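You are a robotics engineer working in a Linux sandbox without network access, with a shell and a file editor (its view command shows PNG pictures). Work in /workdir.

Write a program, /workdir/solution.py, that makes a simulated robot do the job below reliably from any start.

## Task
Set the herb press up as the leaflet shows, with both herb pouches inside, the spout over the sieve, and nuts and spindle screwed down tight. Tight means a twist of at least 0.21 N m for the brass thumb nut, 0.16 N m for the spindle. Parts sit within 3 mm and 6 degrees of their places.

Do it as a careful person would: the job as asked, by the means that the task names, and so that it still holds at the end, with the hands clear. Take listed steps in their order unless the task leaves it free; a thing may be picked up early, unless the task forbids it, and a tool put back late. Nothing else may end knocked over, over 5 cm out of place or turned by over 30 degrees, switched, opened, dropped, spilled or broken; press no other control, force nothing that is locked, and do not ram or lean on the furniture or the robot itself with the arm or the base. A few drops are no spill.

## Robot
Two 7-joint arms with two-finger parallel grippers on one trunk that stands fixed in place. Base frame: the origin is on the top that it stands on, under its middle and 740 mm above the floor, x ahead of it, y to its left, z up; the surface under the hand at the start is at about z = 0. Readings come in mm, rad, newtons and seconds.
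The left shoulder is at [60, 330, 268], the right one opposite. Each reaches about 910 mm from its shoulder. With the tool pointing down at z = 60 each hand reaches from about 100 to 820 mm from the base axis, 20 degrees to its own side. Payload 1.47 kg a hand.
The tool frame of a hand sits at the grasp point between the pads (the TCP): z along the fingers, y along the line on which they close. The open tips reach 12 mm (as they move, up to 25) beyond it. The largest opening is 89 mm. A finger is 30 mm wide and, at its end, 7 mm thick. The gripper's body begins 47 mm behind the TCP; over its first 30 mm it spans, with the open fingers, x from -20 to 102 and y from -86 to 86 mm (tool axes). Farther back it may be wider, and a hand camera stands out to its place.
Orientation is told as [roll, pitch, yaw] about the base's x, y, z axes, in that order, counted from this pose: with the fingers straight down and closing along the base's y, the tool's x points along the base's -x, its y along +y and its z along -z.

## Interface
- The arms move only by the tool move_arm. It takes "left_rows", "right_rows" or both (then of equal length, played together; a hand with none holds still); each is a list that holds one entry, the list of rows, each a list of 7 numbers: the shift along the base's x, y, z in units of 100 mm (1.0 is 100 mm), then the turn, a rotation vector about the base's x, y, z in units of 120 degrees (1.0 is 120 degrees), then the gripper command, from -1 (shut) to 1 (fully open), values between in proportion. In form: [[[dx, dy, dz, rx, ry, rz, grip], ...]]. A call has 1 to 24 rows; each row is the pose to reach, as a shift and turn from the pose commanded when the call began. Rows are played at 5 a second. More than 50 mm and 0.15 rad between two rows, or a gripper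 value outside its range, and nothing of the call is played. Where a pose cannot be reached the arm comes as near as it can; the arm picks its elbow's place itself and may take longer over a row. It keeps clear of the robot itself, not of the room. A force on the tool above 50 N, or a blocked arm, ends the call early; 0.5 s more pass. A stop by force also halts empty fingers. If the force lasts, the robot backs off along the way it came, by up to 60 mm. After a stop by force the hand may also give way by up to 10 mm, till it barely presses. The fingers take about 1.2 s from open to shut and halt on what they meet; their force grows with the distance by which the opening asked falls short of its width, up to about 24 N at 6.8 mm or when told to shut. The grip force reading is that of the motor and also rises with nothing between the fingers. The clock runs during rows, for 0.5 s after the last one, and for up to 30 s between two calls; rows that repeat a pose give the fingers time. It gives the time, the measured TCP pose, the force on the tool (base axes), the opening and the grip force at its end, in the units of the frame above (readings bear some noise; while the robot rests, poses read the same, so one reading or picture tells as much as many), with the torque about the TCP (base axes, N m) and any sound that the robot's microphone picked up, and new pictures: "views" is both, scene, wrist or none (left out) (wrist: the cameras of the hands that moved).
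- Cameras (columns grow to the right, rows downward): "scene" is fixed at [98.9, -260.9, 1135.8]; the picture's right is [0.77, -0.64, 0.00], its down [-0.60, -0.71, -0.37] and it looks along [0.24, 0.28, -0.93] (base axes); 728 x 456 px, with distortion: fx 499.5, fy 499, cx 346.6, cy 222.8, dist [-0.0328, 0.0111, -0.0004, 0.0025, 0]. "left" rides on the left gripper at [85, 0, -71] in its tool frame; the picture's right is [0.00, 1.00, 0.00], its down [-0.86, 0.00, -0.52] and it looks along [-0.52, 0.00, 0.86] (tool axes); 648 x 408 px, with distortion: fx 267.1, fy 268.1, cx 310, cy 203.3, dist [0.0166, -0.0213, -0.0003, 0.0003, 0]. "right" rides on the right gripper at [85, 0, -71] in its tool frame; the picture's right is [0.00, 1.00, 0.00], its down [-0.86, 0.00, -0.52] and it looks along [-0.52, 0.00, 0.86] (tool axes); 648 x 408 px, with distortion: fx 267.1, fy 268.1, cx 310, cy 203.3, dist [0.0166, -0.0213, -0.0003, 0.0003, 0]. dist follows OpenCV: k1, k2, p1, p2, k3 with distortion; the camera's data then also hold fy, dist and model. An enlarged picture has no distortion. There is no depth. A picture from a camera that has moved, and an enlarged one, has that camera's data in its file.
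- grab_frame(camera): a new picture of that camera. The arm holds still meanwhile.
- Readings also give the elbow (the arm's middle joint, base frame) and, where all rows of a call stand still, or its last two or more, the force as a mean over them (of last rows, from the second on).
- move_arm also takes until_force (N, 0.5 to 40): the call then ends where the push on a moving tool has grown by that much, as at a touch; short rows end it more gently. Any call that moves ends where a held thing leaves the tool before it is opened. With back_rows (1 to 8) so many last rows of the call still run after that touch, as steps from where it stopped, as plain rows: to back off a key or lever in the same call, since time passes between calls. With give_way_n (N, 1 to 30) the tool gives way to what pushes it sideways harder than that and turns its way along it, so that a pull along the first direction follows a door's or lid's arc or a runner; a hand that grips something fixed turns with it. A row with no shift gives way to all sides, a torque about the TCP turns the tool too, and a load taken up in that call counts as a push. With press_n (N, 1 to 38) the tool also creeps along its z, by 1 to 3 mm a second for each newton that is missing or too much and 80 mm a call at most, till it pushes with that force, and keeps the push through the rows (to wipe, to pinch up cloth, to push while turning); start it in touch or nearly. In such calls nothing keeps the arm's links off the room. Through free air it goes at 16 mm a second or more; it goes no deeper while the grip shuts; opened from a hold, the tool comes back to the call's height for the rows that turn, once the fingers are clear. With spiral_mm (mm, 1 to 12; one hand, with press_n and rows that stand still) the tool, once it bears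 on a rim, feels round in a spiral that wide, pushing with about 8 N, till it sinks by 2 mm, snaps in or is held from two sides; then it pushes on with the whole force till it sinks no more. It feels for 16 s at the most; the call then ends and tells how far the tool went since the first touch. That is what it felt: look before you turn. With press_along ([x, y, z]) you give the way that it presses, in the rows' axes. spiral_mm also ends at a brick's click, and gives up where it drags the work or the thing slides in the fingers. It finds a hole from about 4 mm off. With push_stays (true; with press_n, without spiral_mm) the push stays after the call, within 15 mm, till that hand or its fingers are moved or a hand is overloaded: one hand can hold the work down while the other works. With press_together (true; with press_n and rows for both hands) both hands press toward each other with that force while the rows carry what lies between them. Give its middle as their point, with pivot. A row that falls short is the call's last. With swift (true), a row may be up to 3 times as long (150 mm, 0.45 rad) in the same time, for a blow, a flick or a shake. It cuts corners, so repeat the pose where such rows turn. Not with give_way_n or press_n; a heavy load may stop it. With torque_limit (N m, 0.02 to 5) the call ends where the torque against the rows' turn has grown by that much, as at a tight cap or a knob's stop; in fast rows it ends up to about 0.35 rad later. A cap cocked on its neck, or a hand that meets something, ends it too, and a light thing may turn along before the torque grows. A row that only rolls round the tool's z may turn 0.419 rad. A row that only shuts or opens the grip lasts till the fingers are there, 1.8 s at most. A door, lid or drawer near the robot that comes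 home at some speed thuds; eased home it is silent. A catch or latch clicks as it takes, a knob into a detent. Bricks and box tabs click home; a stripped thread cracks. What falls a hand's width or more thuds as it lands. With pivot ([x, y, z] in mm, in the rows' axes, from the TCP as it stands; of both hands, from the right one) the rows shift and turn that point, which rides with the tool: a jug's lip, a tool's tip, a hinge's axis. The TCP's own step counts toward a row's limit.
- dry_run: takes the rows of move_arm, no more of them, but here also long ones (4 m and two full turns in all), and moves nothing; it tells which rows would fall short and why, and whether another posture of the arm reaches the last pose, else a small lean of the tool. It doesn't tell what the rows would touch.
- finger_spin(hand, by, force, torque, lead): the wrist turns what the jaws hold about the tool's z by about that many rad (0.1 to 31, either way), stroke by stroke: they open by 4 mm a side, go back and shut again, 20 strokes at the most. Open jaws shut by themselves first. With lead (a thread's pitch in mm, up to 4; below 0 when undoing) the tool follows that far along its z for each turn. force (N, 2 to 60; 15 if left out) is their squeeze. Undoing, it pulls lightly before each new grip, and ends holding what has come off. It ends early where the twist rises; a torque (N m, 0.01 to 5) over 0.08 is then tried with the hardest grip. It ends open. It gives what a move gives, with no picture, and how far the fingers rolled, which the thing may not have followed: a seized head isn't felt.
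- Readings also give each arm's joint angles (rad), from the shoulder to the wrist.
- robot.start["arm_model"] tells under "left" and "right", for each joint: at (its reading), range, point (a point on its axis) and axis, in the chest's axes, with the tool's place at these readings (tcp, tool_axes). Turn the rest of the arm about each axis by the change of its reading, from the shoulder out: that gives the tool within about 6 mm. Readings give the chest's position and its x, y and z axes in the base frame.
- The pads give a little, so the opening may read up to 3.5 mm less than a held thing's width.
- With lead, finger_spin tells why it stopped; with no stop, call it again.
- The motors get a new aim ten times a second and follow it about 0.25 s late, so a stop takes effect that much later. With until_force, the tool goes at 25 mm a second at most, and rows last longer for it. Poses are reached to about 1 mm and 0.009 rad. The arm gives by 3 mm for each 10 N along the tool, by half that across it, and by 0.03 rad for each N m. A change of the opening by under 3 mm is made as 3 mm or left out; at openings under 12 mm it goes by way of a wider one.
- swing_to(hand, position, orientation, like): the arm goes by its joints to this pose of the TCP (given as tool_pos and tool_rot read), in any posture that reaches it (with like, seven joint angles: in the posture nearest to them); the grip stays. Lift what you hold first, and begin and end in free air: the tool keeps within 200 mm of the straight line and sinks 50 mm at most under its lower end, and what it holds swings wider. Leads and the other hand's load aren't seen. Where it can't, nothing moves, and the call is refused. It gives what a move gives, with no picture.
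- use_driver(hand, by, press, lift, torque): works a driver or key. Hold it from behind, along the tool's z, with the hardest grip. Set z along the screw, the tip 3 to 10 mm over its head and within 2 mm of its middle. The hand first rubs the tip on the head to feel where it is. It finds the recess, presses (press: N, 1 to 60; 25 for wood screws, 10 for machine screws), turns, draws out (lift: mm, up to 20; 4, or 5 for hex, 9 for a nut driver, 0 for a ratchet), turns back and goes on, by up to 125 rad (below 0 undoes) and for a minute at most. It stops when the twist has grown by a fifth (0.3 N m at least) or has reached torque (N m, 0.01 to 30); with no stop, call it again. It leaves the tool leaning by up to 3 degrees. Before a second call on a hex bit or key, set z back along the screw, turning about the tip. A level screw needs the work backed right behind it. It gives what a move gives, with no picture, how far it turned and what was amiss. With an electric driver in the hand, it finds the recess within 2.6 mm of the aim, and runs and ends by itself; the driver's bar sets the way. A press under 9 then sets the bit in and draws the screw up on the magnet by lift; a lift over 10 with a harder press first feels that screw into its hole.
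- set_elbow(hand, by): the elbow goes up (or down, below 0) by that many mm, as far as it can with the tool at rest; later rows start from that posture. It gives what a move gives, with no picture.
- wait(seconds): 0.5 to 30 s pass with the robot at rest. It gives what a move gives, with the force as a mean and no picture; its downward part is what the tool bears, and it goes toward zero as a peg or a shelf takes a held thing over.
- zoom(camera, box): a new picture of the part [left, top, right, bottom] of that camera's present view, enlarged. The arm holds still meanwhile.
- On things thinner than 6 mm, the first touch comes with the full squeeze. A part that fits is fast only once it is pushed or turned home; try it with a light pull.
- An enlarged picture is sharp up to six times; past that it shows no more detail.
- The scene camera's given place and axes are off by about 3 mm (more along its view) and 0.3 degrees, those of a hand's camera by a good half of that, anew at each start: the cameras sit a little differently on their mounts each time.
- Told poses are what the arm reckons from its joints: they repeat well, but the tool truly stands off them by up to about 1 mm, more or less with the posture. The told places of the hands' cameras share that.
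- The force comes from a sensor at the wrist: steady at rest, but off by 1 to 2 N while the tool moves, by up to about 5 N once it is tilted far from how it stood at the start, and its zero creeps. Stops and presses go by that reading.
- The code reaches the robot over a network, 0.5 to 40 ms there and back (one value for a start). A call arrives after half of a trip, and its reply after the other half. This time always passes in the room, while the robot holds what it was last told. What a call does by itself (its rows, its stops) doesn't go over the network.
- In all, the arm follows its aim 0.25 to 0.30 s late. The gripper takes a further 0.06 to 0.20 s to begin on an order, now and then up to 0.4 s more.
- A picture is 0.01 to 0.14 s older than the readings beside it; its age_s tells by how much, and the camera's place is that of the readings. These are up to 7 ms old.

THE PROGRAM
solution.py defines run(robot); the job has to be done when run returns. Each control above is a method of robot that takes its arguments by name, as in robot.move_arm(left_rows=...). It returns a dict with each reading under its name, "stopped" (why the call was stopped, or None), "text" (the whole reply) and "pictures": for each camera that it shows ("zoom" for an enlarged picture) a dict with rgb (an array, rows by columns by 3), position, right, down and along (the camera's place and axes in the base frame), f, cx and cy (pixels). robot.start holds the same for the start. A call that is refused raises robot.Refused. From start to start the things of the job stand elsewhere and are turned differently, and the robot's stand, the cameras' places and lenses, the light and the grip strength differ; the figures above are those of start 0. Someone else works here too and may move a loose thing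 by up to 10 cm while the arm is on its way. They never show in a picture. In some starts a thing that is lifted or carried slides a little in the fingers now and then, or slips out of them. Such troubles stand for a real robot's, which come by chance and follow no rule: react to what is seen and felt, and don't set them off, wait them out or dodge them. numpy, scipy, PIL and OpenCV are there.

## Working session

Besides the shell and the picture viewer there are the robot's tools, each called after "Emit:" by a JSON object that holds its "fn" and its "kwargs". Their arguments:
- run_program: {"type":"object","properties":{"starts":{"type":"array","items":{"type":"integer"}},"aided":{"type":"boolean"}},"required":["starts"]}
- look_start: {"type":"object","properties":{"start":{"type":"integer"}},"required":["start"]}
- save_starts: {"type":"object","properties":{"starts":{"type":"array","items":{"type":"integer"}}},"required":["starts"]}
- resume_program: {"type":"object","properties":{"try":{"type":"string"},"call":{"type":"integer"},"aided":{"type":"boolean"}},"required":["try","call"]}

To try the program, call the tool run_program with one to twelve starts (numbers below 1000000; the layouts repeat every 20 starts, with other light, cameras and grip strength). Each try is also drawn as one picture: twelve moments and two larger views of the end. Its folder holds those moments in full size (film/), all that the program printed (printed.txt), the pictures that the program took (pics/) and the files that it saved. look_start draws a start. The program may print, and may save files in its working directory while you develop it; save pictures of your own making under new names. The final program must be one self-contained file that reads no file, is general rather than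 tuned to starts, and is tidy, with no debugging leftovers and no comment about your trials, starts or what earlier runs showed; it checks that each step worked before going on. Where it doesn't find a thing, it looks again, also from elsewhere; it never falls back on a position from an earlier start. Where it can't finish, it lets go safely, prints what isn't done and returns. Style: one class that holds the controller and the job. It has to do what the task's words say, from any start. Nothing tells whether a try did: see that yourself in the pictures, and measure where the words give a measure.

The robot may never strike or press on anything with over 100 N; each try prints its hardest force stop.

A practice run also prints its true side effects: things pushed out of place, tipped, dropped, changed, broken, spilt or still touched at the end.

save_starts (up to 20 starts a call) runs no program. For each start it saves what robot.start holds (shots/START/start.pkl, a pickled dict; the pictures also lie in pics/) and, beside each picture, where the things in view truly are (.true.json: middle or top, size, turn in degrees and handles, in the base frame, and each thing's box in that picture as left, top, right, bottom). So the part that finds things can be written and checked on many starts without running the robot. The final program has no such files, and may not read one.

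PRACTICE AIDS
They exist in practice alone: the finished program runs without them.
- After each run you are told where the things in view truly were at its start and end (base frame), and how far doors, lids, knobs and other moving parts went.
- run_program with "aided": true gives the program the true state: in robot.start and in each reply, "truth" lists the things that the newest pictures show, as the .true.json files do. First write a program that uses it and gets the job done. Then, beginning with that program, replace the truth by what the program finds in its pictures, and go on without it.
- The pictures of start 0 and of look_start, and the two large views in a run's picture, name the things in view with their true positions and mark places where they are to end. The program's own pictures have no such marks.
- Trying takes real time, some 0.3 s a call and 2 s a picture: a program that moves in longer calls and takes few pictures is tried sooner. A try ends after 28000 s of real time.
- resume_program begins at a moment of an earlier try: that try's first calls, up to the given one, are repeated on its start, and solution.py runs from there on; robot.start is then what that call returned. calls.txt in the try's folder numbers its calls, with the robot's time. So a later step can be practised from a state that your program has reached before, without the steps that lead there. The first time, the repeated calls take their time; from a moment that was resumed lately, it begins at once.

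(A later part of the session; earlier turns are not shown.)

Emit:
{"fn": "run_program", "kwargs": {"starts": [76,77,78,79,80,81,82,83,84,85], "aided": true}}

```text
start 76: the program ran to its end; ended at 2045 s after 1010 calls; force stops 0; side effects: none; picture: runs/034_start76/film.png
truly, at the start (base frame, mm): white beaker middle [196.0, 42.0, 18.0], turned -81.0 degrees; red sieve middle [201.0, 214.0, 11.0], turned 144.0 degrees; drip pan middle [359.0, 393.0, 12.0], turned -173.0 degrees; drain disc middle [231.0, -113.0, 5.0], turned 179.0 degrees; perforated sleeve middle [558.0, 257.0, 31.0], turned -90.0 degrees; herb pouch middle [545.0, 33.0, 10.0], turned 38.0 degrees; herb pouch middle [466.0, 116.0, 10.0], turned -18.0 degrees; white plunger middle [263.0, -232.0, 18.0], turned 176.0 degrees; green crossbar middle [401.0, -361.0, 8.0], turned 80.0 degrees; brass thumb nut middle [486.0, -245.0, 38.0], turned 90.0 degrees; brass thumb nut middle [486.0, -295.0, 38.0], turned 90.0 degrees; spindle middle [505.0, -389.0, 19.0], turned -58.0 degrees; press frame middle [369.0, -60.0, 95.0], turned -90.0 degrees; press leaflet middle [637.0, -330.0, 133.0], turned -90.0 degrees
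truly, at the end (base frame, mm): white beaker middle [317.0, -60.0, 33.0], turned 159.0 degrees; red sieve middle [316.0, -60.0, 52.0], turned 64.0 degrees; drip pan middle [380.0, -60.0, 78.0], turned -90.0 degrees; drain disc middle [395.0, -59.0, 74.0], turned 71.0 degrees; perforated sleeve middle [395.0, -59.0, 101.0], turned -89.0 degrees; herb pouch middle [394.0, -61.0, 109.0], turned 37.0 degrees; herb pouch middle [396.0, -60.0, 89.0], turned -37.0 degrees; white plunger middle [395.0, -60.0, 137.0], turned -146.0 degrees; green crossbar middle [396.0, -61.0, 173.0], turned 90.0 degrees; brass thumb nut middle [396.0, 8.0, 189.0], turned 36.0 degrees; brass thumb nut middle [396.0, -128.0, 189.0], turned -88.0 degrees; spindle middle [396.0, -61.0, 200.0], turned 120.0 degrees; press frame middle [369.0, -60.0, 95.0], turned -90.0 degrees; press leaflet middle [637.0, -330.0, 133.0], turned -90.0 degrees
The herb press is set up and screwed down tight. 9106

start 77: the program did not end by itself; ended at 2096 s after 856 calls; force stops 0; side effects: none; picture: runs/034_start77/film.png
truly, at the start (base frame, mm): white beaker middle [377.0, 293.0, 18.0], turned 54.0 degrees; drip pan middle [354.0, 120.0, 12.0], turned -25.0 degrees; drain disc middle [510.0, 158.0, 5.0], turned -36.0 degrees; perforated sleeve middle [476.0, 48.0, 31.0], turned 67.0 degrees; herb pouch middle [461.0, -135.0, 10.0], turned -41.0 degrees; herb pouch middle [182.0, -32.0, 10.0], turned -30.0 degrees; white plunger middle [177.0, -414.0, 18.0], turned 22.0 degrees; green crossbar middle [315.0, -382.0, 8.0], turned 96.0 degrees; brass thumb nut middle [436.0, -295.0, 38.0], turned 90.0 degrees; brass thumb nut middle [436.0, -345.0, 38.0], turned 81.0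 degrees; spindle middle [420.0, -446.0, 23.0], turned 36.0 degrees; press frame middle [319.0, -110.0, 95.0], turned -90.0 degrees; press leaflet middle [593.0, -417.0, 133.0], turned -89.0 degrees
truly, at the end (base frame, mm): white beaker middle [268.0, -109.0, 33.0], turned -106.0 degrees; red sieve middle [268.0, -110.0, 52.0], turned 138.0 degrees; drip pan middle [331.0, -110.0, 78.0], turned -91.0 degrees; drain disc middle [347.0, -110.0, 75.0], turned -93.0 degrees; perforated sleeve middle [346.0, -110.0, 101.0], turned 67.0 degrees; herb pouch middle [346.0, -110.0, 89.0], turned 38.0 degrees; herb pouch middle [345.0, -110.0, 109.0], turned 35.0 degrees; white plunger middle [289.0, -110.0, 98.0], turned -17.0 degrees; green crossbar middle [315.0, -382.0, 8.0], turned 96.0 degrees; brass thumb nut middle [436.0, -295.0, 38.0], turned 90.0 degrees; brass thumb nut middle [436.0, -345.0, 38.0], turned 81.0 degrees; spindle middle [420.0, -446.0, 23.0], turned 36.0 degrees; press frame middle [319.0, -110.0, 95.0], turned -90.0 degrees; press leaflet middle [593.0, -417.0, 133.0], turned -89.0 degrees

start 78: the program ran to its end; ended at 1605 s after 812 calls; force stops 0; side effects: none; picture: runs/034_start78/film.png
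truly, at the start (base frame, mm): white beaker middle [190.0, 116.0, 18.0], turned -2.0 degrees; red sieve middle [258.0, 195.0, 11.0], turned -23.0 degrees; drip pan middle [416.0, 162.0, 12.0], turned -96.0 degrees; drain disc middle [117.0, -14.0, 5.0], turned 25.0 degrees; perforated sleeve middle [597.0, -15.0, 31.0], turned -172.0 degrees; herb pouch middle [542.0, 79.0, 10.0], turned 150.0 degrees; herb pouch middle [657.0, 122.0, 10.0], turned 19.0 degrees; white plunger middle [352.0, -399.0, 18.0], turned -85.0 degrees; green crossbar middle [256.0, -240.0, 8.0], turned 21.0 degrees; brass thumb nut middle [486.0, -245.0, 38.0], turned 90.0 degrees; brass thumb nut middle [486.0, -295.0, 38.0], turned 90.0 degrees; spindle middle [423.0, -301.0, 23.0], turned -62.0 degrees; press frame middle [369.0, -60.0, 95.0], turned -90.0 degrees; press leaflet middle [621.0, -332.0, 133.0], turned -88.0 degrees
truly, at the end (base frame, mm): white beaker middle [317.0, -60.0, 33.0], turned 158.0 degrees; red sieve middle [317.0, -59.0, 52.0], turned -43.0 degrees; drip pan middle [380.0, -60.0, 78.0], turned -91.0 degrees; perforated sleeve middle [395.0, -60.0, 101.0], turned -175.0 degrees; herb pouch middle [395.0, -60.0, 109.0], turned -129.0 degrees; herb pouch middle [396.0, -60.0, 89.0], turned 95.0 degrees; white plunger middle [395.0, -60.0, 137.0], turned -25.0 degrees; brass thumb nut middle [396.0, 8.0, 189.0], turned 100.0 degrees; press leaflet middle [621.0, -332.0, 133.0], turned -88.0 degrees; press frame middle [368.0, -60.0, 95.0], turned -90.0 degrees
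The herb press is set up and screwed down tight. 7722

start 79: the program ran to its end; ended at 3278 s after 1410 calls; force stops 0; side effects: none; picture: runs/034_start79/film.png
truly, at the start (base frame, mm): white beaker middle [134.0, -110.0, 18.0], turned -121.0 degrees; red sieve middle [253.0, 215.0, 11.0], turned 75.0 degrees; drip pan middle [244.0, 91.0, 12.0], turned -85.0 degrees; drain disc middle [374.0, 249.0, 5.0], turned 151.0 degrees; perforated sleeve middle [408.0, 84.0, 31.0], turned -63.0 degrees; herb pouch middle [517.0, 100.0, 10.0], turned 0.0 degrees; herb pouch middle [100.0, 115.0, 10.0], turned -100.0 degrees; white plunger middle [186.0, -324.0, 18.0], turned -77.0 degrees; green crossbar middle [351.0, -390.0, 8.0], turned -88.0 degrees; brass thumb nut middle [436.0, -295.0, 38.0], turned 90.0 degrees; brass thumb nut middle [436.0, -345.0, 38.0], turned 90.0 degrees; spindle middle [430.0, -435.0, 23.0], turned -88.0 degrees; press frame middle [319.0, -110.0, 95.0], turned -90.0 degrees; press leaflet middle [591.0, -360.0, 133.0], turned -91.0 degrees
truly, at the end (base frame, mm): white beaker middle [267.0, -110.0, 33.0], turned 59.0 degrees; red sieve middle [267.0, -110.0, 52.0], turned 75.0 degrees; drip pan middle [330.0, -111.0, 78.0], turned -90.0 degrees; drain disc middle [336.0, -132.0, 87.0], turned 140.0 degrees; perforated sleeve middle [408.0, 84.0, 31.0], turned -63.0 degrees; herb pouch middle [517.0, 100.0, 10.0], turned 0.0 degrees; herb pouch middle [100.0, 115.0, 10.0], turned -100.0 degrees; white plunger middle [186.0, -324.0, 18.0], turned -77.0 degrees; green crossbar middle [351.0, -390.0, 8.0], turned -88.0 degrees; brass thumb nut middle [436.0, -295.0, 38.0], turned 90.0 degrees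; brass thumb nut middle [436.0, -345.0, 38.0], turned 90.0 degrees; spindle middle [430.0, -435.0, 23.0], turned -88.0 degrees; press leaflet middle [591.0, -360.0, 133.0], turned -91.0 degrees; press frame middle [319.0, -110.0, 95.0], turned -90.0 degrees
Not done: disc, sleeve, pouch 1, pouch 2, plunger, crossbar, nut 1, nut 2, spindle (no arm can bring it to its seat) 10158

start 80: the program ran to its end; ended at 3571 s after 1447 calls; force stops 0; side effects: none; picture: runs/034_start80/film.png
truly, at the start (base frame, mm): white beaker middle [112.0, 159.0, 18.0], turned -20.0 degrees; red sieve middle [225.0, 249.0, 11.0], turned 23.0 degrees; drip pan middle [423.0, 173.0, 12.0], turned 94.0 degrees; drain disc middle [538.0, 318.0, 5.0], turned 109.0 degrees; perforated sleeve middle [607.0, 117.0, 31.0], turned -89.0 degrees; herb pouch middle [401.0, 357.0, 10.0], turned 32.0 degrees; herb pouch middle [533.0, 46.0, 10.0], turned -164.0 degrees; white plunger middle [89.0, -164.0, 18.0], turned 125.0 degrees; green crossbar middle [363.0, -290.0, 8.0], turned 53.0 degrees; brass thumb nut middle [486.0, -245.0, 38.0], turned 90.0 degrees; brass thumb nut middle [486.0, -295.0, 38.0], turned 90.0 degrees; spindle middle [500.0, -27.0, 23.0], turned -57.0 degrees; press frame middle [369.0, -60.0, 95.0], turned -90.0 degrees; press leaflet middle [637.0, -318.0, 133.0], turned -92.0 degrees
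truly, at the end (base frame, mm): white beaker middle [318.0, -60.0, 33.0], turned 172.0 degrees; red sieve middle [318.0, -61.0, 52.0], turned -37.0 degrees; drip pan middle [381.0, -60.0, 78.0], turned -89.0 degrees; drain disc middle [420.0, -54.0, 86.0], turned 62.0 degrees; perforated sleeve middle [607.0, 117.0, 31.0], turned -89.0 degrees; herb pouch middle [401.0, 357.0, 10.0], turned 32.0 degrees; herb pouch middle [533.0, 46.0, 10.0], turned -164.0 degrees; white plunger middle [89.0, -164.0, 18.0], turned 125.0 degrees; green crossbar middle [363.0, -290.0, 8.0], turned 53.0 degrees; brass thumb nut middle [486.0, -245.0, 38.0], turned 90.0 degrees; brass thumb nut middle [486.0, -295.0, 38.0], turned 90.0 degrees; spindle middle [500.0, -27.0, 23.0], turned -57.0 degrees; press frame middle [369.0, -60.0, 95.0], turned -90.0 degrees; press leaflet middle [637.0, -318.0, 133.0], turned -92.0 degrees
Not done: disc, sleeve, pouch 1, pouch 2, plunger, crossbar, nut 1, nut 2, spindle (no arm can bring it to its seat) 11229

start 81: the program ran to its end; ended at 2917 s after 1194 calls; force stops 0; side effects: none; picture: runs/034_start81/film.png
truly, at the start (base frame, mm): white beaker middle [159.0, 146.0, 18.0], turned -92.0 degrees; red sieve middle [301.0, 346.0, 11.0], turned 172.0 degrees; drip pan middle [294.0, 219.0, 12.0], turned -80.0 degrees; drain disc middle [553.0, 293.0, 5.0], turned 156.0 degrees; perforated sleeve middle [527.0, 144.0, 31.0], turned 39.0 degrees; herb pouch middle [495.0, 40.0, 10.0], turned -134.0 degrees; herb pouch middle [417.0, 297.0, 10.0], turned 33.0 degrees; white plunger middle [155.0, -201.0, 18.0], turned -110.0 degrees; green crossbar middle [342.0, -180.0, 8.0], turned 88.0 degrees; brass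 thumb nut middle [436.0, -145.0, 38.0], turned 90.0 degrees; brass thumb nut middle [436.0, -195.0, 38.0], turned 90.0 degrees; spindle middle [249.0, -138.0, 23.0], turned 129.0 degrees; press frame middle [318.0, 40.0, 95.0], turned -90.0 degrees; press leaflet middle [587.0, -268.0, 133.0], turned -88.0 degrees
truly, at the end (base frame, mm): white beaker middle [267.0, 40.0, 33.0], turned 88.0 degrees; red sieve middle [267.0, 39.0, 52.0], turned 73.0 degrees; drip pan middle [330.0, 39.0, 78.0], turned -90.0 degrees; perforated sleeve middle [346.0, 39.0, 101.0], turned 40.0 degrees; white plunger middle [345.0, 39.0, 137.0], turned 102.0 degrees; green crossbar middle [346.0, 40.0, 173.0], turned 90.0 degrees; brass thumb nut middle [346.0, 108.0, 189.0], turned -17.0 degrees; brass thumb nut middle [346.0, -28.0, 189.0], turned 147.0 degrees; press leaflet middle [587.0, -269.0, 133.0], turned -88.0 degrees; press frame middle [318.0, 40.0, 95.0], turned -90.0 degrees
Not done: spindle (the spindle was not found) 11012

start 82: the program ran to its end; ended at 3236 s after 1373 calls; force stops 0; side effects: none; picture: runs/034_start82/film.png
truly, at the start (base frame, mm): white beaker middle [224.0, 173.0, 18.0], turned -175.0 degrees; red sieve middle [342.0, 89.0, 11.0], turned -22.0 degrees; drip pan middle [584.0, -2.0, 12.0], turned 128.0 degrees; drain disc middle [119.0, 213.0, 5.0], turned -108.0 degrees; perforated sleeve middle [607.0, 131.0, 31.0], turned 3.0 degrees; herb pouch middle [180.0, 58.0, 10.0], turned 101.0 degrees; herb pouch middle [479.0, 139.0, 10.0], turned 57.0 degrees; white plunger middle [233.0, -199.0, 18.0], turned 96.0 degrees; green crossbar middle [329.0, -270.0, 8.0], turned 96.0 degrees; brass thumb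 nut middle [486.0, -245.0, 38.0], turned 90.0 degrees; brass thumb nut middle [486.0, -295.0, 38.0], turned 90.0 degrees; spindle middle [432.0, -462.0, 23.0], turned 67.0 degrees; press frame middle [369.0, -60.0, 95.0], turned -90.0 degrees; press leaflet middle [642.0, -352.0, 133.0], turned -89.0 degrees
truly, at the end (base frame, mm): white beaker middle [318.0, -60.0, 33.0], turned 45.0 degrees; red sieve middle [318.0, -59.0, 52.0], turned -2.0 degrees; drip pan middle [381.0, -62.0, 78.0], turned -88.0 degrees; drain disc middle [408.0, -82.0, 86.0], turned -111.0 degrees; perforated sleeve middle [607.0, 131.0, 31.0], turned 3.0 degrees; herb pouch middle [180.0, 58.0, 10.0], turned 101.0 degrees; herb pouch middle [479.0, 139.0, 10.0], turned 57.0 degrees; white plunger middle [233.0, -199.0, 18.0], turned 96.0 degrees; green crossbar middle [329.0, -270.0, 8.0], turned 96.0 degrees; brass thumb nut middle [486.0, -245.0, 38.0], turned 90.0 degrees; brass thumb nut middle [486.0, -295.0, 38.0], turned 90.0 degrees; spindle middle [432.0, -462.0, 23.0], turned 67.0 degrees; press frame middle [369.0, -60.0, 95.0], turned -90.0 degrees; press leaflet middle [642.0, -352.0, 133.0], turned -89.0 degrees
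Not done: disc, sleeve, pouch 1, pouch 2, plunger, crossbar, nut 1, nut 2, spindle (no arm can bring it to its seat) 10109

start 83: the program ran to its end; ended at 1616 s after 845 calls; force stops 0; side effects: none; picture: runs/034_start83/film.png
truly, at the start (base frame, mm): white beaker middle [192.0, 52.0, 18.0], turned 31.0 degrees; red sieve middle [595.0, 524.0, 11.0], turned -76.0 degrees; drip pan middle [121.0, 536.0, 12.0], turned 141.0 degrees; drain disc middle [351.0, 618.0, 5.0], turned 140.0 degrees; perforated sleeve middle [441.0, 404.0, 31.0], turned 117.0 degrees; herb pouch middle [628.0, 343.0, 10.0], turned -124.0 degrees; herb pouch middle [548.0, 276.0, 10.0], turned 128.0 degrees; white plunger middle [206.0, 373.0, 18.0], turned -174.0 degrees; green crossbar middle [317.0, 6.0, 8.0], turned 67.0 degrees; brass thumb nut middle [486.0, 55.0, 38.0], turned 90.0 degrees; brass thumb nut middle [485.0, -42.0, 38.0], turned 95.0 degrees; spindle middle [473.0, -126.0, 23.0], turned -39.0 degrees; press leaflet middle [637.0, -30.0, 133.0], turned -90.0 degrees; press frame middle [368.0, 240.0, 95.0], turned -90.0 degrees
truly, at the end (base frame, mm): white beaker middle [318.0, 237.0, 33.0], turned -145.0 degrees; red sieve middle [318.0, 238.0, 52.0], turned -64.0 degrees; drip pan middle [381.0, 237.0, 78.0], turned -91.0 degrees; perforated sleeve middle [396.0, 238.0, 101.0], turned 96.0 degrees; herb pouch middle [394.0, 236.0, 89.0], turned 113.0 degrees; white plunger middle [396.0, 237.0, 137.0], turned -89.0 degrees; green crossbar middle [397.0, 237.0, 173.0], turned 89.0 degrees; brass thumb nut middle [397.0, 304.0, 189.0], turned -23.0 degrees; brass thumb nut middle [396.0, 168.0, 189.0], turned -153.0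 degrees; spindle middle [397.0, 237.0, 200.0], turned 120.0 degrees; blue header sign middle [491.0, -385.0, 47.0], turned -90.0 degrees; stepped side middle [421.0, -389.0, 76.0], turned 0.0 degrees; stepped side middle [351.0, -389.0, 76.0], turned 0.0 degrees; yellow price strip middle [291.0, -385.0, 22.0], turned -90.0 degrees; display plinth middle [366.0, -670.0, 10.0], turned -90.0 degrees; press leaflet middle [639.0, -30.0, 133.0], turned -91.0 degrees
The herb press is set up and screwed down tight. 8053

start 84: the program ran to its end; ended at 3209 s after 1385 calls; force stops 0; side effects: none; picture: runs/034_start84/film.png
truly, at the start (base frame, mm): white beaker middle [513.0, 263.0, 18.0], turned -100.0 degrees; red sieve middle [425.0, 308.0, 11.0], turned -168.0 degrees; drip pan middle [378.0, 213.0, 12.0], turned -88.0 degrees; drain disc middle [506.0, 160.0, 5.0], turned -51.0 degrees; perforated sleeve middle [648.0, 80.0, 31.0], turned -28.0 degrees; herb pouch middle [176.0, -2.0, 10.0], turned -17.0 degrees; herb pouch middle [179.0, 209.0, 10.0], turned 81.0 degrees; white plunger middle [410.0, -277.0, 18.0], turned 74.0 degrees; green crossbar middle [332.0, -394.0, 8.0], turned -158.0 degrees; brass thumb nut middle [486.0, -245.0, 38.0], turned 90.0 degrees; brass thumb nut middle [486.0, -295.0, 38.0], turned 90.0 degrees; spindle middle [143.0, -238.0, 23.0], turned 94.0 degrees; press frame middle [369.0, -60.0, 95.0], turned -90.0 degrees; press leaflet middle [633.0, -316.0, 133.0], turned -88.0 degrees
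truly, at the end (base frame, mm): white beaker middle [318.0, -60.0, 33.0], turned -20.0 degrees; red sieve middle [318.0, -60.0, 52.0], turned 112.0 degrees; drip pan middle [382.0, -60.0, 78.0], turned -90.0 degrees; drain disc middle [421.0, -55.0, 86.0], turned -117.0 degrees; perforated sleeve middle [648.0, 80.0, 31.0], turned -28.0 degrees; herb pouch middle [176.0, -2.0, 10.0], turned -17.0 degrees; herb pouch middle [179.0, 209.0, 10.0], turned 81.0 degrees; white plunger middle [410.0, -277.0, 18.0], turned 74.0 degrees; green crossbar middle [332.0, -394.0, 8.0], turned -158.0 degrees; brass thumb nut middle [486.0, -245.0, 38.0], turned 90.0 degrees; brass thumb nut middle [486.0, -295.0, 38.0], turned 90.0 degrees; spindle middle [143.0, -238.0, 23.0], turned 94.0 degrees; press frame middle [369.0, -60.0, 95.0], turned -90.0 degrees; press leaflet middle [633.0, -316.0, 133.0], turned -88.0 degrees
Not done: disc, sleeve, pouch 1, pouch 2, plunger, crossbar, nut 1, nut 2, spindle (no arm can bring it to its seat) 10376

start 85: the program ran to its end; ended at 3385 s after 1421 calls; force stops 0; side effects: none; picture: runs/034_start85/film.png
truly, at the start (base frame, mm): white beaker middle [198.0, 30.0, 18.0], turned -123.0 degrees; red sieve middle [263.0, 135.0, 11.0], turned 97.0 degrees; drip pan middle [572.0, 8.0, 12.0], turned 104.0 degrees; drain disc middle [522.0, 325.0, 5.0], turned -146.0 degrees; perforated sleeve middle [388.0, 122.0, 31.0], turned 178.0 degrees; herb pouch middle [493.0, 176.0, 10.0], turned 106.0 degrees; herb pouch middle [196.0, 306.0, 10.0], turned 155.0 degrees; white plunger middle [187.0, -108.0, 18.0], turned -51.0 degrees; green crossbar middle [256.0, -296.0, 8.0], turned 5.0 degrees; brass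 thumb nut middle [486.0, -245.0, 38.0], turned 90.0 degrees; brass thumb nut middle [486.0, -295.0, 38.0], turned 90.0 degrees; spindle middle [385.0, -376.0, 23.0], turned -2.0 degrees; press frame middle [369.0, -60.0, 95.0], turned -90.0 degrees; press leaflet middle [637.0, -294.0, 133.0], turned -90.0 degrees
truly, at the end (base frame, mm): white beaker middle [318.0, -60.0, 33.0], turned -83.0 degrees; red sieve middle [317.0, -60.0, 52.0], turned 57.0 degrees; drip pan middle [380.0, -59.0, 78.0], turned -90.0 degrees; drain disc middle [377.0, -44.0, 86.0], turned -141.0 degrees; perforated sleeve middle [388.0, 122.0, 31.0], turned 178.0 degrees; herb pouch middle [493.0, 176.0, 10.0], turned 106.0 degrees; herb pouch middle [196.0, 306.0, 10.0], turned 155.0 degrees; white plunger middle [187.0, -108.0, 18.0], turned -51.0 degrees; green crossbar middle [256.0, -296.0, 8.0], turned 5.0 degrees; brass thumb nut middle [486.0, -245.0, 38.0], turned 90.0 degrees; brass thumb nut middle [486.0, -295.0, 38.0], turned 90.0 degrees; spindle middle [385.0, -376.0, 23.0], turned -2.0 degrees; press leaflet middle [637.0, -294.0, 133.0], turned -90.0 degrees; stepped side middle [421.0, -689.0, 76.0], turned 0.0 degrees; stepped side middle [351.0, -689.0, 76.0], turned 0.0 degrees; blue header sign middle [491.0, -685.0, 47.0], turned -90.0 degrees
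Not done: disc, sleeve, pouch 1, pouch 2, plunger, crossbar, nut 1, nut 2, spindle (no arm can bring it to its seat) 10581
```

```bash
cd /workdir; cp /tmp/final_033.py solution.py; for s in 76 77 78 79 80 81 82 83 84 85; do echo "== $s"; grep -E "DROP|ERROR|will drop|shove" runs/034_start$s/log.txt | cut -c1-220 | head -24; done
```

```text
== 76
0 will drop ['disc', 'plunger', 'nut 1', 'spindle'] []
222 DROP disc [-28.  37.  20.] [(array([-73.,  64.,  20.]), 180)]
222 ERROR disc test drop
420 ERROR pouch 1 it is no longer where it was
553 DROP plunger [-22.  29.  11.] [(array([-308.,  224.,   18.]), 0)]
553 ERROR plunger test drop
809 DROP nut 1 [28.  6. 24.] [(array([  90., -185.,   38.]), 0), (array([128., -68.,   8.]), 180)]
809 ERROR nut 1 test drop
1582 DROP spindle [16.  4. 15.] [(array([145.,  41.,  16.]), 76)]
1582 ERROR spindle test drop
== 77
0 will drop ['disc', 'plunger', 'nut 1', 'nut 2', 'spindle'] []
259 DROP disc [-32.  19.  18.] [(array([-31.,  20.,  95.]), 0)]
259 ERROR disc test drop
532 DROP plunger [-29.   2.  24.] [(array([-58.,   0.,  98.]), 128)]
532 ERROR plunger test drop
792 ERROR plunger it is no longer where it was
1088 ERROR plunger the plunger was not found
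1372 ERROR plunger the plunger was not found
1684 ERROR plunger the plunger was not found
1954 ERROR plunger the plunger was not found
== 78
0 will drop ['pouch 1', 'pouch 2'] []
136 ERROR pan it is no longer where it was
248 ERROR disc the right arm was stopped in row 5 (right hand): the held thing left the tool; the commanded pose is now the measured one
314 DROP pouch 1 [29. 28. 12.] []
314 ERROR pouch 1 test drop
469 DROP pouch 2 [ 6. 22. 11.] [(array([  2.,  49., 113.]), 93), (array([ 1., -1., 89.]), 180)]
469 ERROR pouch 2 test drop
723 ERROR pouch 2 the right arm was stopped in row 4 (right hand): the held thing left the tool; the commanded pose is now the measured one
873 ERROR nut 1 it slipped while it was lifted
946 shove nut 1 [ 450.13 -323.45    7.95] [-41.57 -17.22   0.  ]
== 79
0 will drop ['disc', 'plunger'] ['spindle']
210 DROP disc [-14. -21.   1.] [(array([-13., -21.,  87.]), 32)]
210 ERROR disc test drop
236 shove disc [ 332.42 -128.35   85.49] [13.38 19.27 -0.  ]
293 shove disc [ 333.76 -129.58   85.84] [11.66 20.89 -0.  ]
349 shove disc [ 334.12 -130.79   87.41] [11.27 22.11 -0.  ]
412 shove disc [ 334.31 -130.29   85.21] [11.19 21.66 -0.  ]
465 shove disc [ 333.99 -130.58   84.89] [11.78 21.9  -0.  ]
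526 shove disc [ 334.25 -130.81   84.62] [10.96 21.98 -0.  ]
584 shove disc [ 334.62 -131.21   84.99] [10.41 21.88 -0.  ]
631 ERROR disc no arm can bring it to its seat
655 shove disc [ 334.77 -130.5    86.96] [10.51 21.52 -0.  ]
712 shove disc [ 335.01 -131.31   84.63] [10.17 22.37 -0.  ]
776 shove disc [ 335.3  -131.34   85.14] [ 9.92 21.72 -0.  ]
833 shove disc [ 335.21 -131.22   85.67] [ 9.79 22.04 -0.  ]
886 shove disc [ 335.28 -131.32   85.37] [ 9.9 22.1 -0. ]
950 shove disc [ 335.32 -131.32   85.53] [ 9.93 22.4  -0.  ]
1023 shove disc [ 335.25 -131.48   85.69] [10.14 22.29 -0.  ]
1070 ERROR disc no arm can bring it to its seat
1086 shove disc [ 334.99 -131.44   85.12] [10.26 22.49 -0.  ]
1142 shove disc [ 335.2  -131.39   85.31] [ 9.81 22.39 -0.  ]
1207 shove disc [ 334.29 -130.21   88.98] [11.14 21.39 -0.  ]
1262 shove disc [ 335.05 -131.63   84.88] [10.06 22.62 -0.  ]
1322 shove disc [ 335.08 -131.58   85.5 ] [10.18 22.65 -0.  ]
== 80
0 will drop ['beaker', 'disc', 'pouch 2', 'nut 1', 'nut 2', 'spindle'] ['pan']
112 DROP beaker [-32.  25.   3.] [(array([-129.,   25.,   26.]), 30)]
112 ERROR beaker test drop
287 DROP pan ('way', array([-28., 225., 165.])) [(array([-41., 239.,  12.]), 0)]
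287 ERROR pan test drop
375 DROP disc [28. 11. 18.] [(array([22., 10., 87.]), 32)]
375 ERROR disc test drop
394 shove disc [418.82 -50.48  85.63] [-23.53  -9.67  -0.  ]
452 shove disc [418.56 -50.36  85.25] [-23.21 -10.11  -0.  ]
517 shove disc [418.58 -50.45  85.81] [-23.09  -9.81  -0.  ]
578 shove disc [418.04 -50.07  85.43] [-22.4 -10.9  -0. ]
641 shove disc [418.81 -51.97  88.96] [-23.25  -8.7   -0.  ]
705 shove disc [419.29 -51.75  85.74] [-23.61  -8.93  -0.  ]
770 shove disc [419.75 -52.06  86.81] [-23.9   -8.88  -0.  ]
810 ERROR disc no arm can bring it to its seat
827 shove disc [420.69 -52.35  85.82] [-25.22  -7.43  -0.  ]
884 shove disc [421.35 -54.92  85.8 ] [-24.4   -5.47  -0.  ]
942 shove disc [421.34 -54.68  85.92] [-24.68  -6.3   -0.  ]
1005 shove disc [419.64 -53.45  88.45] [-23.67  -7.13  -0.  ]
1064 shove disc [420.8  -54.35  85.86] [-24.04  -5.83  -0.  ]
1124 shove disc [421.41 -54.62  87.08] [-24.33  -5.73  -0.  ]
1190 shove disc [420.92 -54.72  86.15] [-23.58  -5.07  -0.  ]
1233 ERROR disc no arm can bring it to its seat
1251 shove disc [419.51 -53.24  88.74] [-23.86  -6.58  -0.  ]
== 81
0 will drop ['plunger', 'nut 2'] ['spindle']
456 DROP plunger [27.  4. 24.] [(array([318., 182.,  18.]), 0)]
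456 ERROR plunger test drop
870 DROP nut 2 [-4. 37. 12.] [(array([ -4., 106.,   8.]), 0), (array([ -1., -68., 189.]), 0)]
870 ERROR nut 2 test drop
899 shove nut 2 [344.41 146.34   4.52] [-0. 45.  0.]
899 ERROR nut 2 no arm reaches into the press
1219 DROP spindle ('way', array([119.,  67., 290.])) [(array([ 228., -145.,   19.]), 76)]
1219 ERROR spindle test drop
1457 ERROR spindle no arm can take it
1687 ERROR spindle the spindle was not found
1946 ERROR spindle the spindle was not found
2206 ERROR spindle the spindle was not found
2442 ERROR spindle the spindle was not found
2686 ERROR spindle the spindle was not found
2916 ERROR spindle the spindle was not found
== 82
0 will drop ['disc', 'pouch 1', 'plunger', 'crossbar'] ['spindle']
220 DROP disc [ 16. -24.  11.] [(array([ 15., -19.,  87.]), 33)]
220 ERROR disc test drop
240 shove disc [410.48 -78.85  85.34] [-14.57  18.69  -0.  ]
297 shove disc [410.36 -78.8   89.31] [-14.58  18.57  -0.  ]
358 shove disc [411.11 -79.18  86.55] [-15.46  19.39  -0.  ]
409 shove disc [411.3  -77.84  86.71] [-15.72  17.65  -0.  ]
474 shove disc [409.51 -79.9   85.4 ] [-13.8  19.9  -0. ]
531 shove disc [410.36 -79.02  86.73] [-14.46  18.83  -0.  ]
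582 shove disc [407.63 -80.32  89.94] [-11.94  19.96  -0.  ]
624 ERROR disc no arm can bring it to its seat
640 shove disc [406.92 -81.78  84.74] [-10.15  23.17  -0.  ]
696 shove disc [408.37 -81.69  87.47] [-12.69  21.86  -0.  ]
754 shove disc [406.93 -81.69  86.2 ] [-10.98  23.2   -0.  ]
805 shove disc [406.56 -82.07  86.2 ] [-11.29  22.14  -0.  ]
862 shove disc [407.29 -81.19  85.88] [-10.98  22.84  -0.  ]
916 shove disc [407.94 -81.21  87.67] [-12.5   21.05  -0.  ]
977 shove disc [407.51 -82.17  84.64] [-11.64  22.05  -0.  ]
1014 ERROR disc no arm can bring it to its seat
1034 shove disc [407.15 -82.06  84.92] [-11.36  22.07  -0.  ]
1093 shove disc [407.58 -81.24  87.99] [-11.06  23.23  -0.  ]
1156 shove disc [405.82 -81.57  87.79] [-10.12  21.69  -0.  ]
1216 shove disc [407.23 -82.13  84.41] [-11.54  21.83  -0.  ]
1272 shove disc [407.58 -81.53  85.75] [-10.88  23.13  -0.  ]
== 83
0 will drop ['sieve', 'nut 1'] []
127 DROP sieve [ 16. -31.  14.] [(array([ -86., -103.,   19.]), 155)]
127 ERROR sieve test drop
205 shove sieve [309.67 136.87  16.7 ] [-17.22 -41.57   0.  ]
292 ERROR sieve it does not show in the fingers
319 ERROR sieve it is no longer where it was
714 DROP nut 1 [ 15. -12.   4.] [(array([  91., -186.,   38.]), 0), (array([ 141., -130.,   15.]), 90)]
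714 ERROR nut 1 test drop
733 shove nut 1 [534.39 112.46  14.68] [-41.57  17.22   0.  ]
1088 ERROR nut 1 finger_spin was refused: the controller broke the call off; the robot may have moved
1162 ERROR nut 1 the left arm was stopped (left hand): the held thing left the tool; the commanded pose is now the measured one
== 84
0 will drop ['disc', 'crossbar', 'nut 2', 'spindle'] ['pan']
157 DROP pan ('way', array([ 46., 272., 170.])) [(array([ 38., 242.,  12.]), 0)]
157 ERROR pan test drop
238 DROP disc [38.  7. 24.] [(array([24.,  3., 87.]), 33)]
238 ERROR disc test drop
263 shove disc [420.31 -54.97  87.53] [-24.04  -3.48  -0.  ]
318 shove disc [419.05 -54.61  87.12] [-23.8  -5.2  -0. ]
376 shove disc [420.06 -53.82  88.96] [-24.98  -5.8   -0.  ]
431 shove disc [419.37 -53.39  88.71] [-23.83  -5.53  -0.  ]
487 shove disc [420.45 -53.68  87.56] [-25.91  -6.44  -0.  ]
543 shove disc [419.53 -55.33  83.79] [-23.22  -2.7   -0.  ]
599 shove disc [420.14 -53.89  89.03] [-25.38  -6.25  -0.  ]
640 ERROR disc no arm can bring it to its seat
660 shove disc [419.49 -54.71  86.  ] [-24.58  -4.91  -0.  ]
716 shove disc [420.55 -55.38  91.  ] [-25.44  -4.17  -0.  ]
769 shove disc [419.45 -54.54  84.98] [-24.27  -5.27  -0.  ]
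826 shove disc [419.4  -54.36  86.04] [-24.48  -5.39  -0.  ]
884 shove disc [420.87 -54.72  91.02] [-26.01  -4.61  -0.  ]
933 shove disc [420.67 -53.7   85.9 ] [-24.96  -5.08  -0.  ]
994 shove disc [420.03 -53.31  89.2 ] [-23.82  -5.08  -0.  ]
1033 ERROR disc no arm can bring it to its seat
1052 shove disc [420.13 -53.65  88.28] [-24.93  -6.2   -0.  ]
1103 shove disc [419.45 -54.37  86.19] [-24.88  -5.4   -0.  ]
1154 shove disc [420.73 -53.62  87.75] [-26.17  -5.84  -0.  ]
== 85
0 will drop ['disc', 'sleeve', 'pouch 1', 'pouch 2', 'plunger', 'nut 1', 'nut 2'] ['spindle']
234 DROP disc [-23.  21.  17.] [(array([-18.,  17.,  87.]), 33)]
234 ERROR disc test drop
258 shove disc [378.05 -44.57  85.75] [ 17.51 -15.41  -0.  ]
324 shove disc [377.48 -45.14  86.06] [ 19.2  -15.14  -0.  ]
385 shove disc [376.71 -45.37  84.09] [ 19.33 -14.94  -0.  ]
441 shove disc [376.3  -45.08  84.28] [ 19.54 -15.13  -0.  ]
503 shove disc [377.96 -45.33  88.02] [ 17.71 -15.3   -0.  ]
564 shove disc [376.77 -44.69  85.42] [ 18.67 -15.39  -0.  ]
630 shove disc [375.95 -44.57  84.02] [ 19.78 -15.56  -0.  ]
673 ERROR disc no arm can bring it to its seat
689 shove disc [376.26 -44.54  85.92] [ 19.66 -15.52  -0.  ]
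751 shove disc [376.18 -44.33  84.95] [ 19.8  -15.87  -0.  ]
811 shove disc [376.62 -44.76  85.68] [ 19.36 -15.38  -0.  ]
873 shove disc [376.48 -46.15  85.39] [ 19.53 -13.65  -0.  ]
936 shove disc [375.62 -44.55  87.47] [ 20.82 -15.66  -0.  ]
995 shove disc [376.58 -44.51  85.69] [ 19.62 -15.34  -0.  ]
1060 shove disc [376.92 -44.63  86.28] [ 19.29 -15.89  -0.  ]
1101 ERROR disc no arm can bring it to its seat
1122 shove disc [374.92 -44.76  86.09] [ 20.82 -15.2   -0.  ]
1181 shove disc [376.61 -44.32  86.29] [ 18.84 -16.06  -0.  ]
1238 shove disc [376.92 -44.07  87.32] [ 19.55 -16.68  -0.  ]
1292 shove disc [374.65 -46.16  90.13] [ 21.07 -13.75  -0.  ]
1348 shove disc [376.54 -44.36  85.61] [ 19.42 -15.71  -0.  ]
```

```bash
cd /workdir && grep -v "shot" runs/034_start83/log.txt | awk '$1>=930 && $1<=1260' | cut -c1-260 | head -120
```

```text
932    propped [(array([509., 419.,  15.]), 90, 0.66, False), (array([509., 418.,  15.]), 90, 0.64, False), (array([510., 419.,  15.]), 90, 0.63, False)]
932 found nut 1 [509.28 419.19  14.69] 90 0.66
932 take nut 1 left 20 48 None [-1.05  0.2   0.45  2.45  1.4   0.96 -2.53] [-0.11  0.24  0.    2.09 -0.21  0.97 -0.76]
942    seen [515.26 412.36  14.77] [ 0.27 -1.22  0.08] 1.573 0.63
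946    seen [515.3  412.45  14.85] [0.04 0.1  0.08] 1.574 0.72
948    grip 29.2 20.5 [-0.1  0.4 -0.9]
950    lifted 29.2 19.6 [ 0.   0.4 -2. ]
958    alternative 0.39 0.67 [-2.74  2.59 -3.03]
958    load [-2.95  0.29  3.68] [-0.09  3.16  0.05] 0.67
966    down [0. 0. 0.] [ 0.22  0.32 -2.76] [ 0.1  0.5 -1.4] 28.8
969    let go 39.6 [ 0.1  0.3 -0.8]
982    propped [(array([514., 418.,   8.]), 0, 0.83, False), (array([515., 418.,   8.]), 0, 0.83, False), (array([514., 419.,   8.]), 0, 0.81, False)]
982 found nut 1 [514.16 417.94   8.02] 0 0.83
982    marks 0.06
982 take nut 1 left 51 17 frame [-0.19  0.14  0.    2.24  0.    0.76  2.25] [ 0.44 -0.34  0.    2.34  0.    1.14  2.54]
987    seen [514.06 417.78   0.1 ] [-0.1  -0.16  0.08] 0.0 0.72
992    seen [513.91 417.98  -0.14] [-0.15  0.2  -0.24] 0.0 0.7
994    grip 29.5 19.9 [ 0.1  0.1 -0.5]
995    lifted 29.5 20.3 [ 0.1  0.4 -1.4]
1002    alternative 0.75 0.79 [ 0.3  -0.58 -0.75]
1002    load [-1.13  0.17  0.53] [ 0.21  0.45 -0.  ] 0.75
1002    frame [-0.29 -0.12 -0.01] 0.76
1004   call move_arm stopped in row 7 (left hand): the force on the tool changed by as much as was asked; the commanded pose now lies on the row's line, as far along as the tool got
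1006    down [0. 0. 0.] [-0.07 -0.33  0.02] [ 0.2  0.3 -0.7] 29.2
1012    turned [396.2  171.64 187.74] -0.054 [-1.8 -0.9  3.1] [-0.14, 0.09, 0.03]
1017    turned [395.36 172.59 187.04] -2.585 [-4.4  2.2  4.6] [-0.08, 0.14, 0.04]
1017   call move_arm stopped in row 5 (left hand): the force on the tool changed by as much as was asked; the commanded pose now lies on the row's line, as far along as the tool got
1018    pulled True [395.45 172.62 187.04] [-0.4  0.8 -0.9]
1021    let go 40.3 [-0.2  0.2 -0.8]
1021    frame [-0.09 -0.2   0.08] 0.76
1021    seated nut 1 [ 0.06 -0.33  5.62] [-0.03  0.21  0.  ] [0.68 0.6  1.   1.  ]
1024    frame [0.15 0.07 0.21] 0.77
1024    seated nut 1 [ 0.06 -0.39  5.72] [-0.04  0.12 -0.  ] [0.64 0.59 1.   1.  ]
1033    shut 29.5 [-0.7  0.5 -0.5] [-0.04, 0.02, 0.02]
1037    stroke 4.45 20.3 [396.3 172.3 214.7] 2.592 [ 0.2  0.8 -0.6] [-0.14, -0.03, -0.01]
1044    shut 29.5 [ 0.1  0.4 -1.1] [-0.07, -0.02, 0.02]
1049    stroke 5.19 15.1 [396.2 172.4 214.1] 2.541 [ 0.4  0.5 -1. ] [-0.08, 0.01, -0.01]
1056    shut 29.5 [ 0.3  0.8 -1.4] [-0.05, -0.05, 0.02]
1062    stroke 5.24 9.9 [395.8 171.9 212.6] 2.536 [ 1.5 -0.5 -3.7] [-0.08, -0.07, 0.0]
1070    shut 29.5 [-0.4  0.1 -0.8] [-0.11, 0.04, 0.03]
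1075    stroke 5.24 4.6 [395.6 172.1 212.1] 2.546 [-0.5 -0.5 -1. ] [-0.06, -0.07, 0.05]
1082    shut 29.5 [-1.7 -1.1 -0.3] [-0.12, 0.08, 0.01]
1087    stroke 4.61 0.0 [396.2 172.2 211.1] 1.943 [ 0.5  0.  -1.1] [-0.07, 0.05, -0.01]
1088 ERROR nut 1 finger_spin was refused: the controller broke the call off; the robot may have moved
1088   call swing_to stopped (left hand): the held thing left the tool; the commanded pose is now the measured one
1162 ERROR nut 1 the left arm was stopped (left hand): the held thing left the tool; the commanded pose is now the measured one
1166    frame [ 0.38 -4.61  0.06] 0.79
1166    seated nut 1 [ 0.07 -0.33 -0.49] [ 0.01 -0.03  0.  ] [0.61 0.5  1.   1.  ]
1169   call finger_spin the twist at the wrist rose to the torque asked for
1182    spun [396.2 168.6 209.9] [-0.002, 0.002, 1.279] 45.5 ['fingers rolled: 0.367', 'strokes: 2', 'stopped: the twist at the wrist rose to the torque asked for']
1193    probe [(29.2, 0.01), 0.22, 0.24, 0.29, 0.3, 0.31, 0.32, 0.26, 0.26] [-0.5  0.8 -1.4]
1196    frame [0.26 0.28 0.11] 0.86
1196    seated nut 1 [-0.15 -0.4  -0.37] [ 0.08  0.21 -0.  ] [0.65 0.55 1.   1.  ]
1196 STEP nut 2
1196 take nut 2 left 46 17 frame [ 0.85 -0.01  0.    2.43  0.    0.72 -1.6 ] [ 0.08 -0.46  0.    2.44  0.    1.17  2.51]
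1202    seen [329.57  20.8   -0.73] [-1.42  0.09  0.05] 0.002 0.68
1206    seen [330.07  20.87  -1.01] [ 0.5   0.07 -0.28] 0.003 0.79
1208    grip 29.2 20.3 [ 0.4  0.3 -0.6]
1210    lifted 29.2 19.4 [ 0.5  0.5 -1.8]
1225    load [-0.91  0.14  0.32] [ 0.03  0.75 -0.  ] 0.83
1225    frame [-0.07 -0.24  0.01] 0.81
1228   call move_arm stopped in row 8 (left hand): the force on the tool changed by as much as was asked; the commanded pose now lies on the row's line, as far along as the tool got
1230    down [0. 0. 0.] [ 0.26  0.48 -0.66] [ 2.5  0.2 -3.8] 30.1
1235    turned [398.19 303.92 186.78] 0.017 [0.2 0.5 3.4] [-0.05, 0.0, 0.03]
1240    turned [396.52 303.88 185.88] -2.367 [-2.6  0.9  3.8] [-0.06, 0.05, 0.04]
1240   call move_arm stopped in row 5 (left hand): the force on the tool changed by as much as was asked; the commanded pose now lies on the row's line, as far along as the tool got
1242    pulled True [396.55 303.99 185.88] [ 0.   0.2 -1. ]
1244    let go 41.2 [ 0.6  0.3 -1.4]
1244    frame [ 0.46 -0.02  0.04] 0.75
1244    seated nut 2 [ 0.27 -0.05  5.47] [-0.19  0.23 -0.  ] [0.69 0.63 1.   1.  ]
1248    frame [-0.17  0.07  0.18] 0.74
1248    seated nut 2 [ 0.18 -0.06  5.48] [-0.2   0.18  0.  ] [0.72 0.64 1.   1.  ]
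1257    shut 30.1 [ 1.1  0.4 -1.1] [-0.05, 0.02, 0.01]
```

```bash
cd /workdir && grep -v "shot" runs/034_start83/log.txt | grep -E " frame " | cut -c1-100 | awk '{printf "%s | ", $0} END {print ""}' | cut -c1-3000; grep -n "finger_spin" runs/034_start83/calls.txt | head; cat dev/pics.py
```

```text
5 found frame [365.84 242.6   95.2 ] 0 0.81 | 34 take beaker right 51 13 frame [ 1.24 -0.06  0.    2.44  0.    0.76  1.24] [ 1.17  0.66  0.    1.5 | 86    frame [ 0.1  -0.14  0.62] 0.74 | 93    frame [ 0.21 -0.17  0.02] 0.8 | 94 take sieve left 58 18 frame [ 0.04  0.49 -0.45  1.78  0.26  0.93 -1.92] [ 0.75 -0.62 -0.45  2.92  | 136    frame [-1.43  0.81 -0.13] 0.83 | 137    frame [ 0.86 -0.68  0.09] 0.83 | 138    frame [0.47 0.18 0.29] 0.82 | 138    frame [-0.66 -0.09 -0.08] 0.82 | 334 take sieve left 49 18 frame [1.18 0.26 0.   2.06 0.   0.82 2.23] [ 0.75 -0.63 -0.45  2.92 -0.35  | 360    frame [-0.13 -0.04  0.01] 0.8 | 370    frame [0.27 0.24 0.32] 0.8 | 424 take pan left 26 7 frame [-0.58 -0.55  0.45  2.85  0.32  0.82 -0.38] [ 0.23 -0.12  0.    2.48  0 | 447    frame [-0.28 -0.82 -0.52] 0.79 | 454    frame [ 0.11  0.   -0.36] 0.76 | 454 take disc left 52 12 frame [-0.79 -0.01  0.    2.44  0.    0.72  1.66] [ 0.26 -0.26  0.    2.63  | 482    frame [0.16 0.27 0.11] 0.79 | 489    frame [0.22 0.05 0.01] 0.77 | 489 take sleeve left 34 19 frame [-0.2  -0.15  0.    2.48  0.    0.81  1.2 ] [ 0.26 -0.33  0.    2.5 | 511    frame [-0.45  0.01 -0.29] 0.76 | 521    frame [ 0.41  0.24 -0.19] 0.77 | 521 take pouch 1 left 28 35 frame [ 0.11  0.22  0.    2.14 -0.    0.79  1.51] [ 0.26 -0.37  0.    2. | 537    frame [-0.16 -0.2  -0.2 ] 0.76 | 546    frame [0.22 0.35 0.11] 0.77 | 559 take pouch 2 left 41 30 frame [-0.02  0.44  0.    1.8   0.    0.89  1.38] [ 0.26 -0.37  0.    2. | 576    frame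 [-0.25 -0.29 -0.15] 0.78 | 585    frame [0.4  0.21 0.05] 0.79 | 600    frame [-0.35 -0.09 -0.02] 0.81 | 631 take plunger left 44 36 frame [-0.28 -0.34  0.    2.71  0.    0.77  1.37] [ 0.26 -0.39  0.    2. | 650    frame [-0.07 -0.   -0.07] 0.75 | 659    frame [ 0.12 -0.12 -0.03] 0.76 | 659 take crossbar left 49 48 frame [ 0.47  0.    0.45  2.42 -0.    0.72  1.71] [ 0.23 -0.27  0.    2 | 680    frame [0.05 0.12 0.02] 0.75 | 691    frame [-0.27  0.56 -0.1 ] 0.75 | 691 take nut 1 left 28 17 frame [0.78 0.34 0.   1.96 0.   0.84 2.17] [ 0.44 -0.34  0.    2.34  0.    | 719    frame [-0.16  0.08 -0.03] 0.78 | 721    frame [ 0.31 -0.15  0.05] 0.7 | 722    frame [ 0.19  0.36 -0.03] 0.7 | 722    frame [-0.03 -0.14 -0.02] 0.74 | 982 take nut 1 left 51 17 frame [-0.19  0.14  0.    2.24  0.    0.76  2.25] [ 0.44 -0.34  0.    2.34 | 1002    frame [-0.29 -0.12 -0.01] 0.76 | 1021    frame [-0.09 -0.2   0.08] 0.76 | 1024    frame [0.15 0.07 0.21] 0.77 | 1166    frame [ 0.38 -4.61  0.06] 0.79 | 1196    frame [0.26 0.28 0.11] 0.86 | 1196 take nut 2 left 46 17 frame [ 0.85 -0.01  0.    2.43  0.    0.72 -1.6 ] [ 0.08 -0.46  0.    2.4 | 1225    frame [-0.07 -0.24  0.01] 0.81 | 1244    frame [ 0.46 -0.02  0.04] 0.75 | 1248    frame [-0.17  0.07  0.18] 0.74 | 1397    frame [0.32 0.13 0.1 ] 0.81 | 1441 take spindle left 41 72 frame [ 0.78  0.28  0.    1.85 -0.    1.02  2.01] [ 0.27 -0.44  0.    2 | 1468    frame [-0.05  0.34  0.08] 0.78 | 1489    frame [-0.62 -0.07  0.12] 0.76 | 1494    frame [ 0.
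647:647 1182.0 s finger_spin
724:724 1383.0 s finger_spin
827:827 1590.0 s finger_spin
import sys,cv2,numpy as np
opt=dict(a.split('=') for a in sys.argv[1:] if '=' in a); ims=[]; w=int(opt.get('w',640)); cols=int(opt.get('cols',3))
for a in sys.argv[1:]:
    if ':' not in a: continue
    run,ids=a.split(':')
    import glob; Z=[l.split()[0] for l in open(f'/workdir/runs/{run}/calls.txt') if l.split()[-1]=='zoom']; P=sorted(glob.glob(f'/workdir/runs/{run}/pics/*_zoom.png')); assert len(Z)==len(P),(len(Z),len(P)); M=dict(zip(Z,P))
    for i in ids.split(','):
        im=cv2.imread(M[i]); im=cv2.resize(im,(w,int(w*.63)),interpolation=cv2.INTER_CUBIC); cv2.putText(im,run[-3:]+':'+i,(5,24),0,.8,(0,255,255),2); ims.append(im)
while len(ims)%cols: ims.append(ims[0]*0)
cv2.imwrite('/workdir/dev/a.png',np.vstack([np.hstack(ims[i:i+cols]) for i in range(0,len(ims),cols)]))
```

```bash
cd /workdir && sed -n 625,650p runs/034_start83/calls.txt; grep -l "refused" runs/*/log.txt runs/*/printed.txt 2>/dev/null | head; grep -h "refused" runs/*/log.txt runs/*/printed.txt | cut -c1-200 | sort | uniq -c | head; ls runs/034_start83 | head -40
```

```text
625 1056.0 s move_arm
626 1059.2 s move_arm
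627 1062.3 s move_arm
628 1064.4 s move_arm
629 1066.7 s move_arm
630 1069.1 s move_arm
631 1070.4 s move_arm
632 1072.7 s move_arm
633 1075.1 s move_arm
634 1076.4 s move_arm
635 1078.7 s move_arm
636 1081.1 s move_arm
637 1082.4 s move_arm
638 1084.5 s move_arm
639 1086.7 s move_arm
640 1088.0 s move_arm
641 1162.5 s swing_to
642 1164.0 s swing_to
643 1165.5 s move_arm
644 1165.5 s zoom
645 1167.0 s move_arm
646 1168.8 s move_arm
647 1182.0 s finger_spin
648 1183.3 s move_arm
649 1184.3 s wait
650 1185.5 s move_arm
runs/010_start6/log.txt
runs/016_start12/log.txt
runs/034_start83/log.txt
runs/010_start6/printed.txt
      1     raise RuntimeError(f"{name} was refused: {refusal}") from refusal
      1 1088 ERROR nut 1 finger_spin was refused: the controller broke the call off; the robot may have moved
      1 167 ERROR swing_to was refused: it found no way there; nothing moved
      1 299 ERROR disc RuntimeError('move_arm was refused: row 10 steps farther than a row can; nothing moved')
      1 RuntimeError: swing_to was refused: it found no way there; nothing moved
calls.txt
film
film.png
kept.pkl
log.txt
pics
printed.txt
solution.py
state_beaker.pkl
state_crossbar.pkl
state_disc.pkl
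state_nut 1.pkl
state_nut 2.pkl
state_pan.pkl
state_plunger.pkl
state_pouch 1.pkl
state_pouch 2.pkl
state_sieve.pkl
state_sleeve.pkl
state_spindle.pkl
state_tighten nut 1.pkl
state_tighten nut 2.pkl
state_tighten spindle.pkl
```

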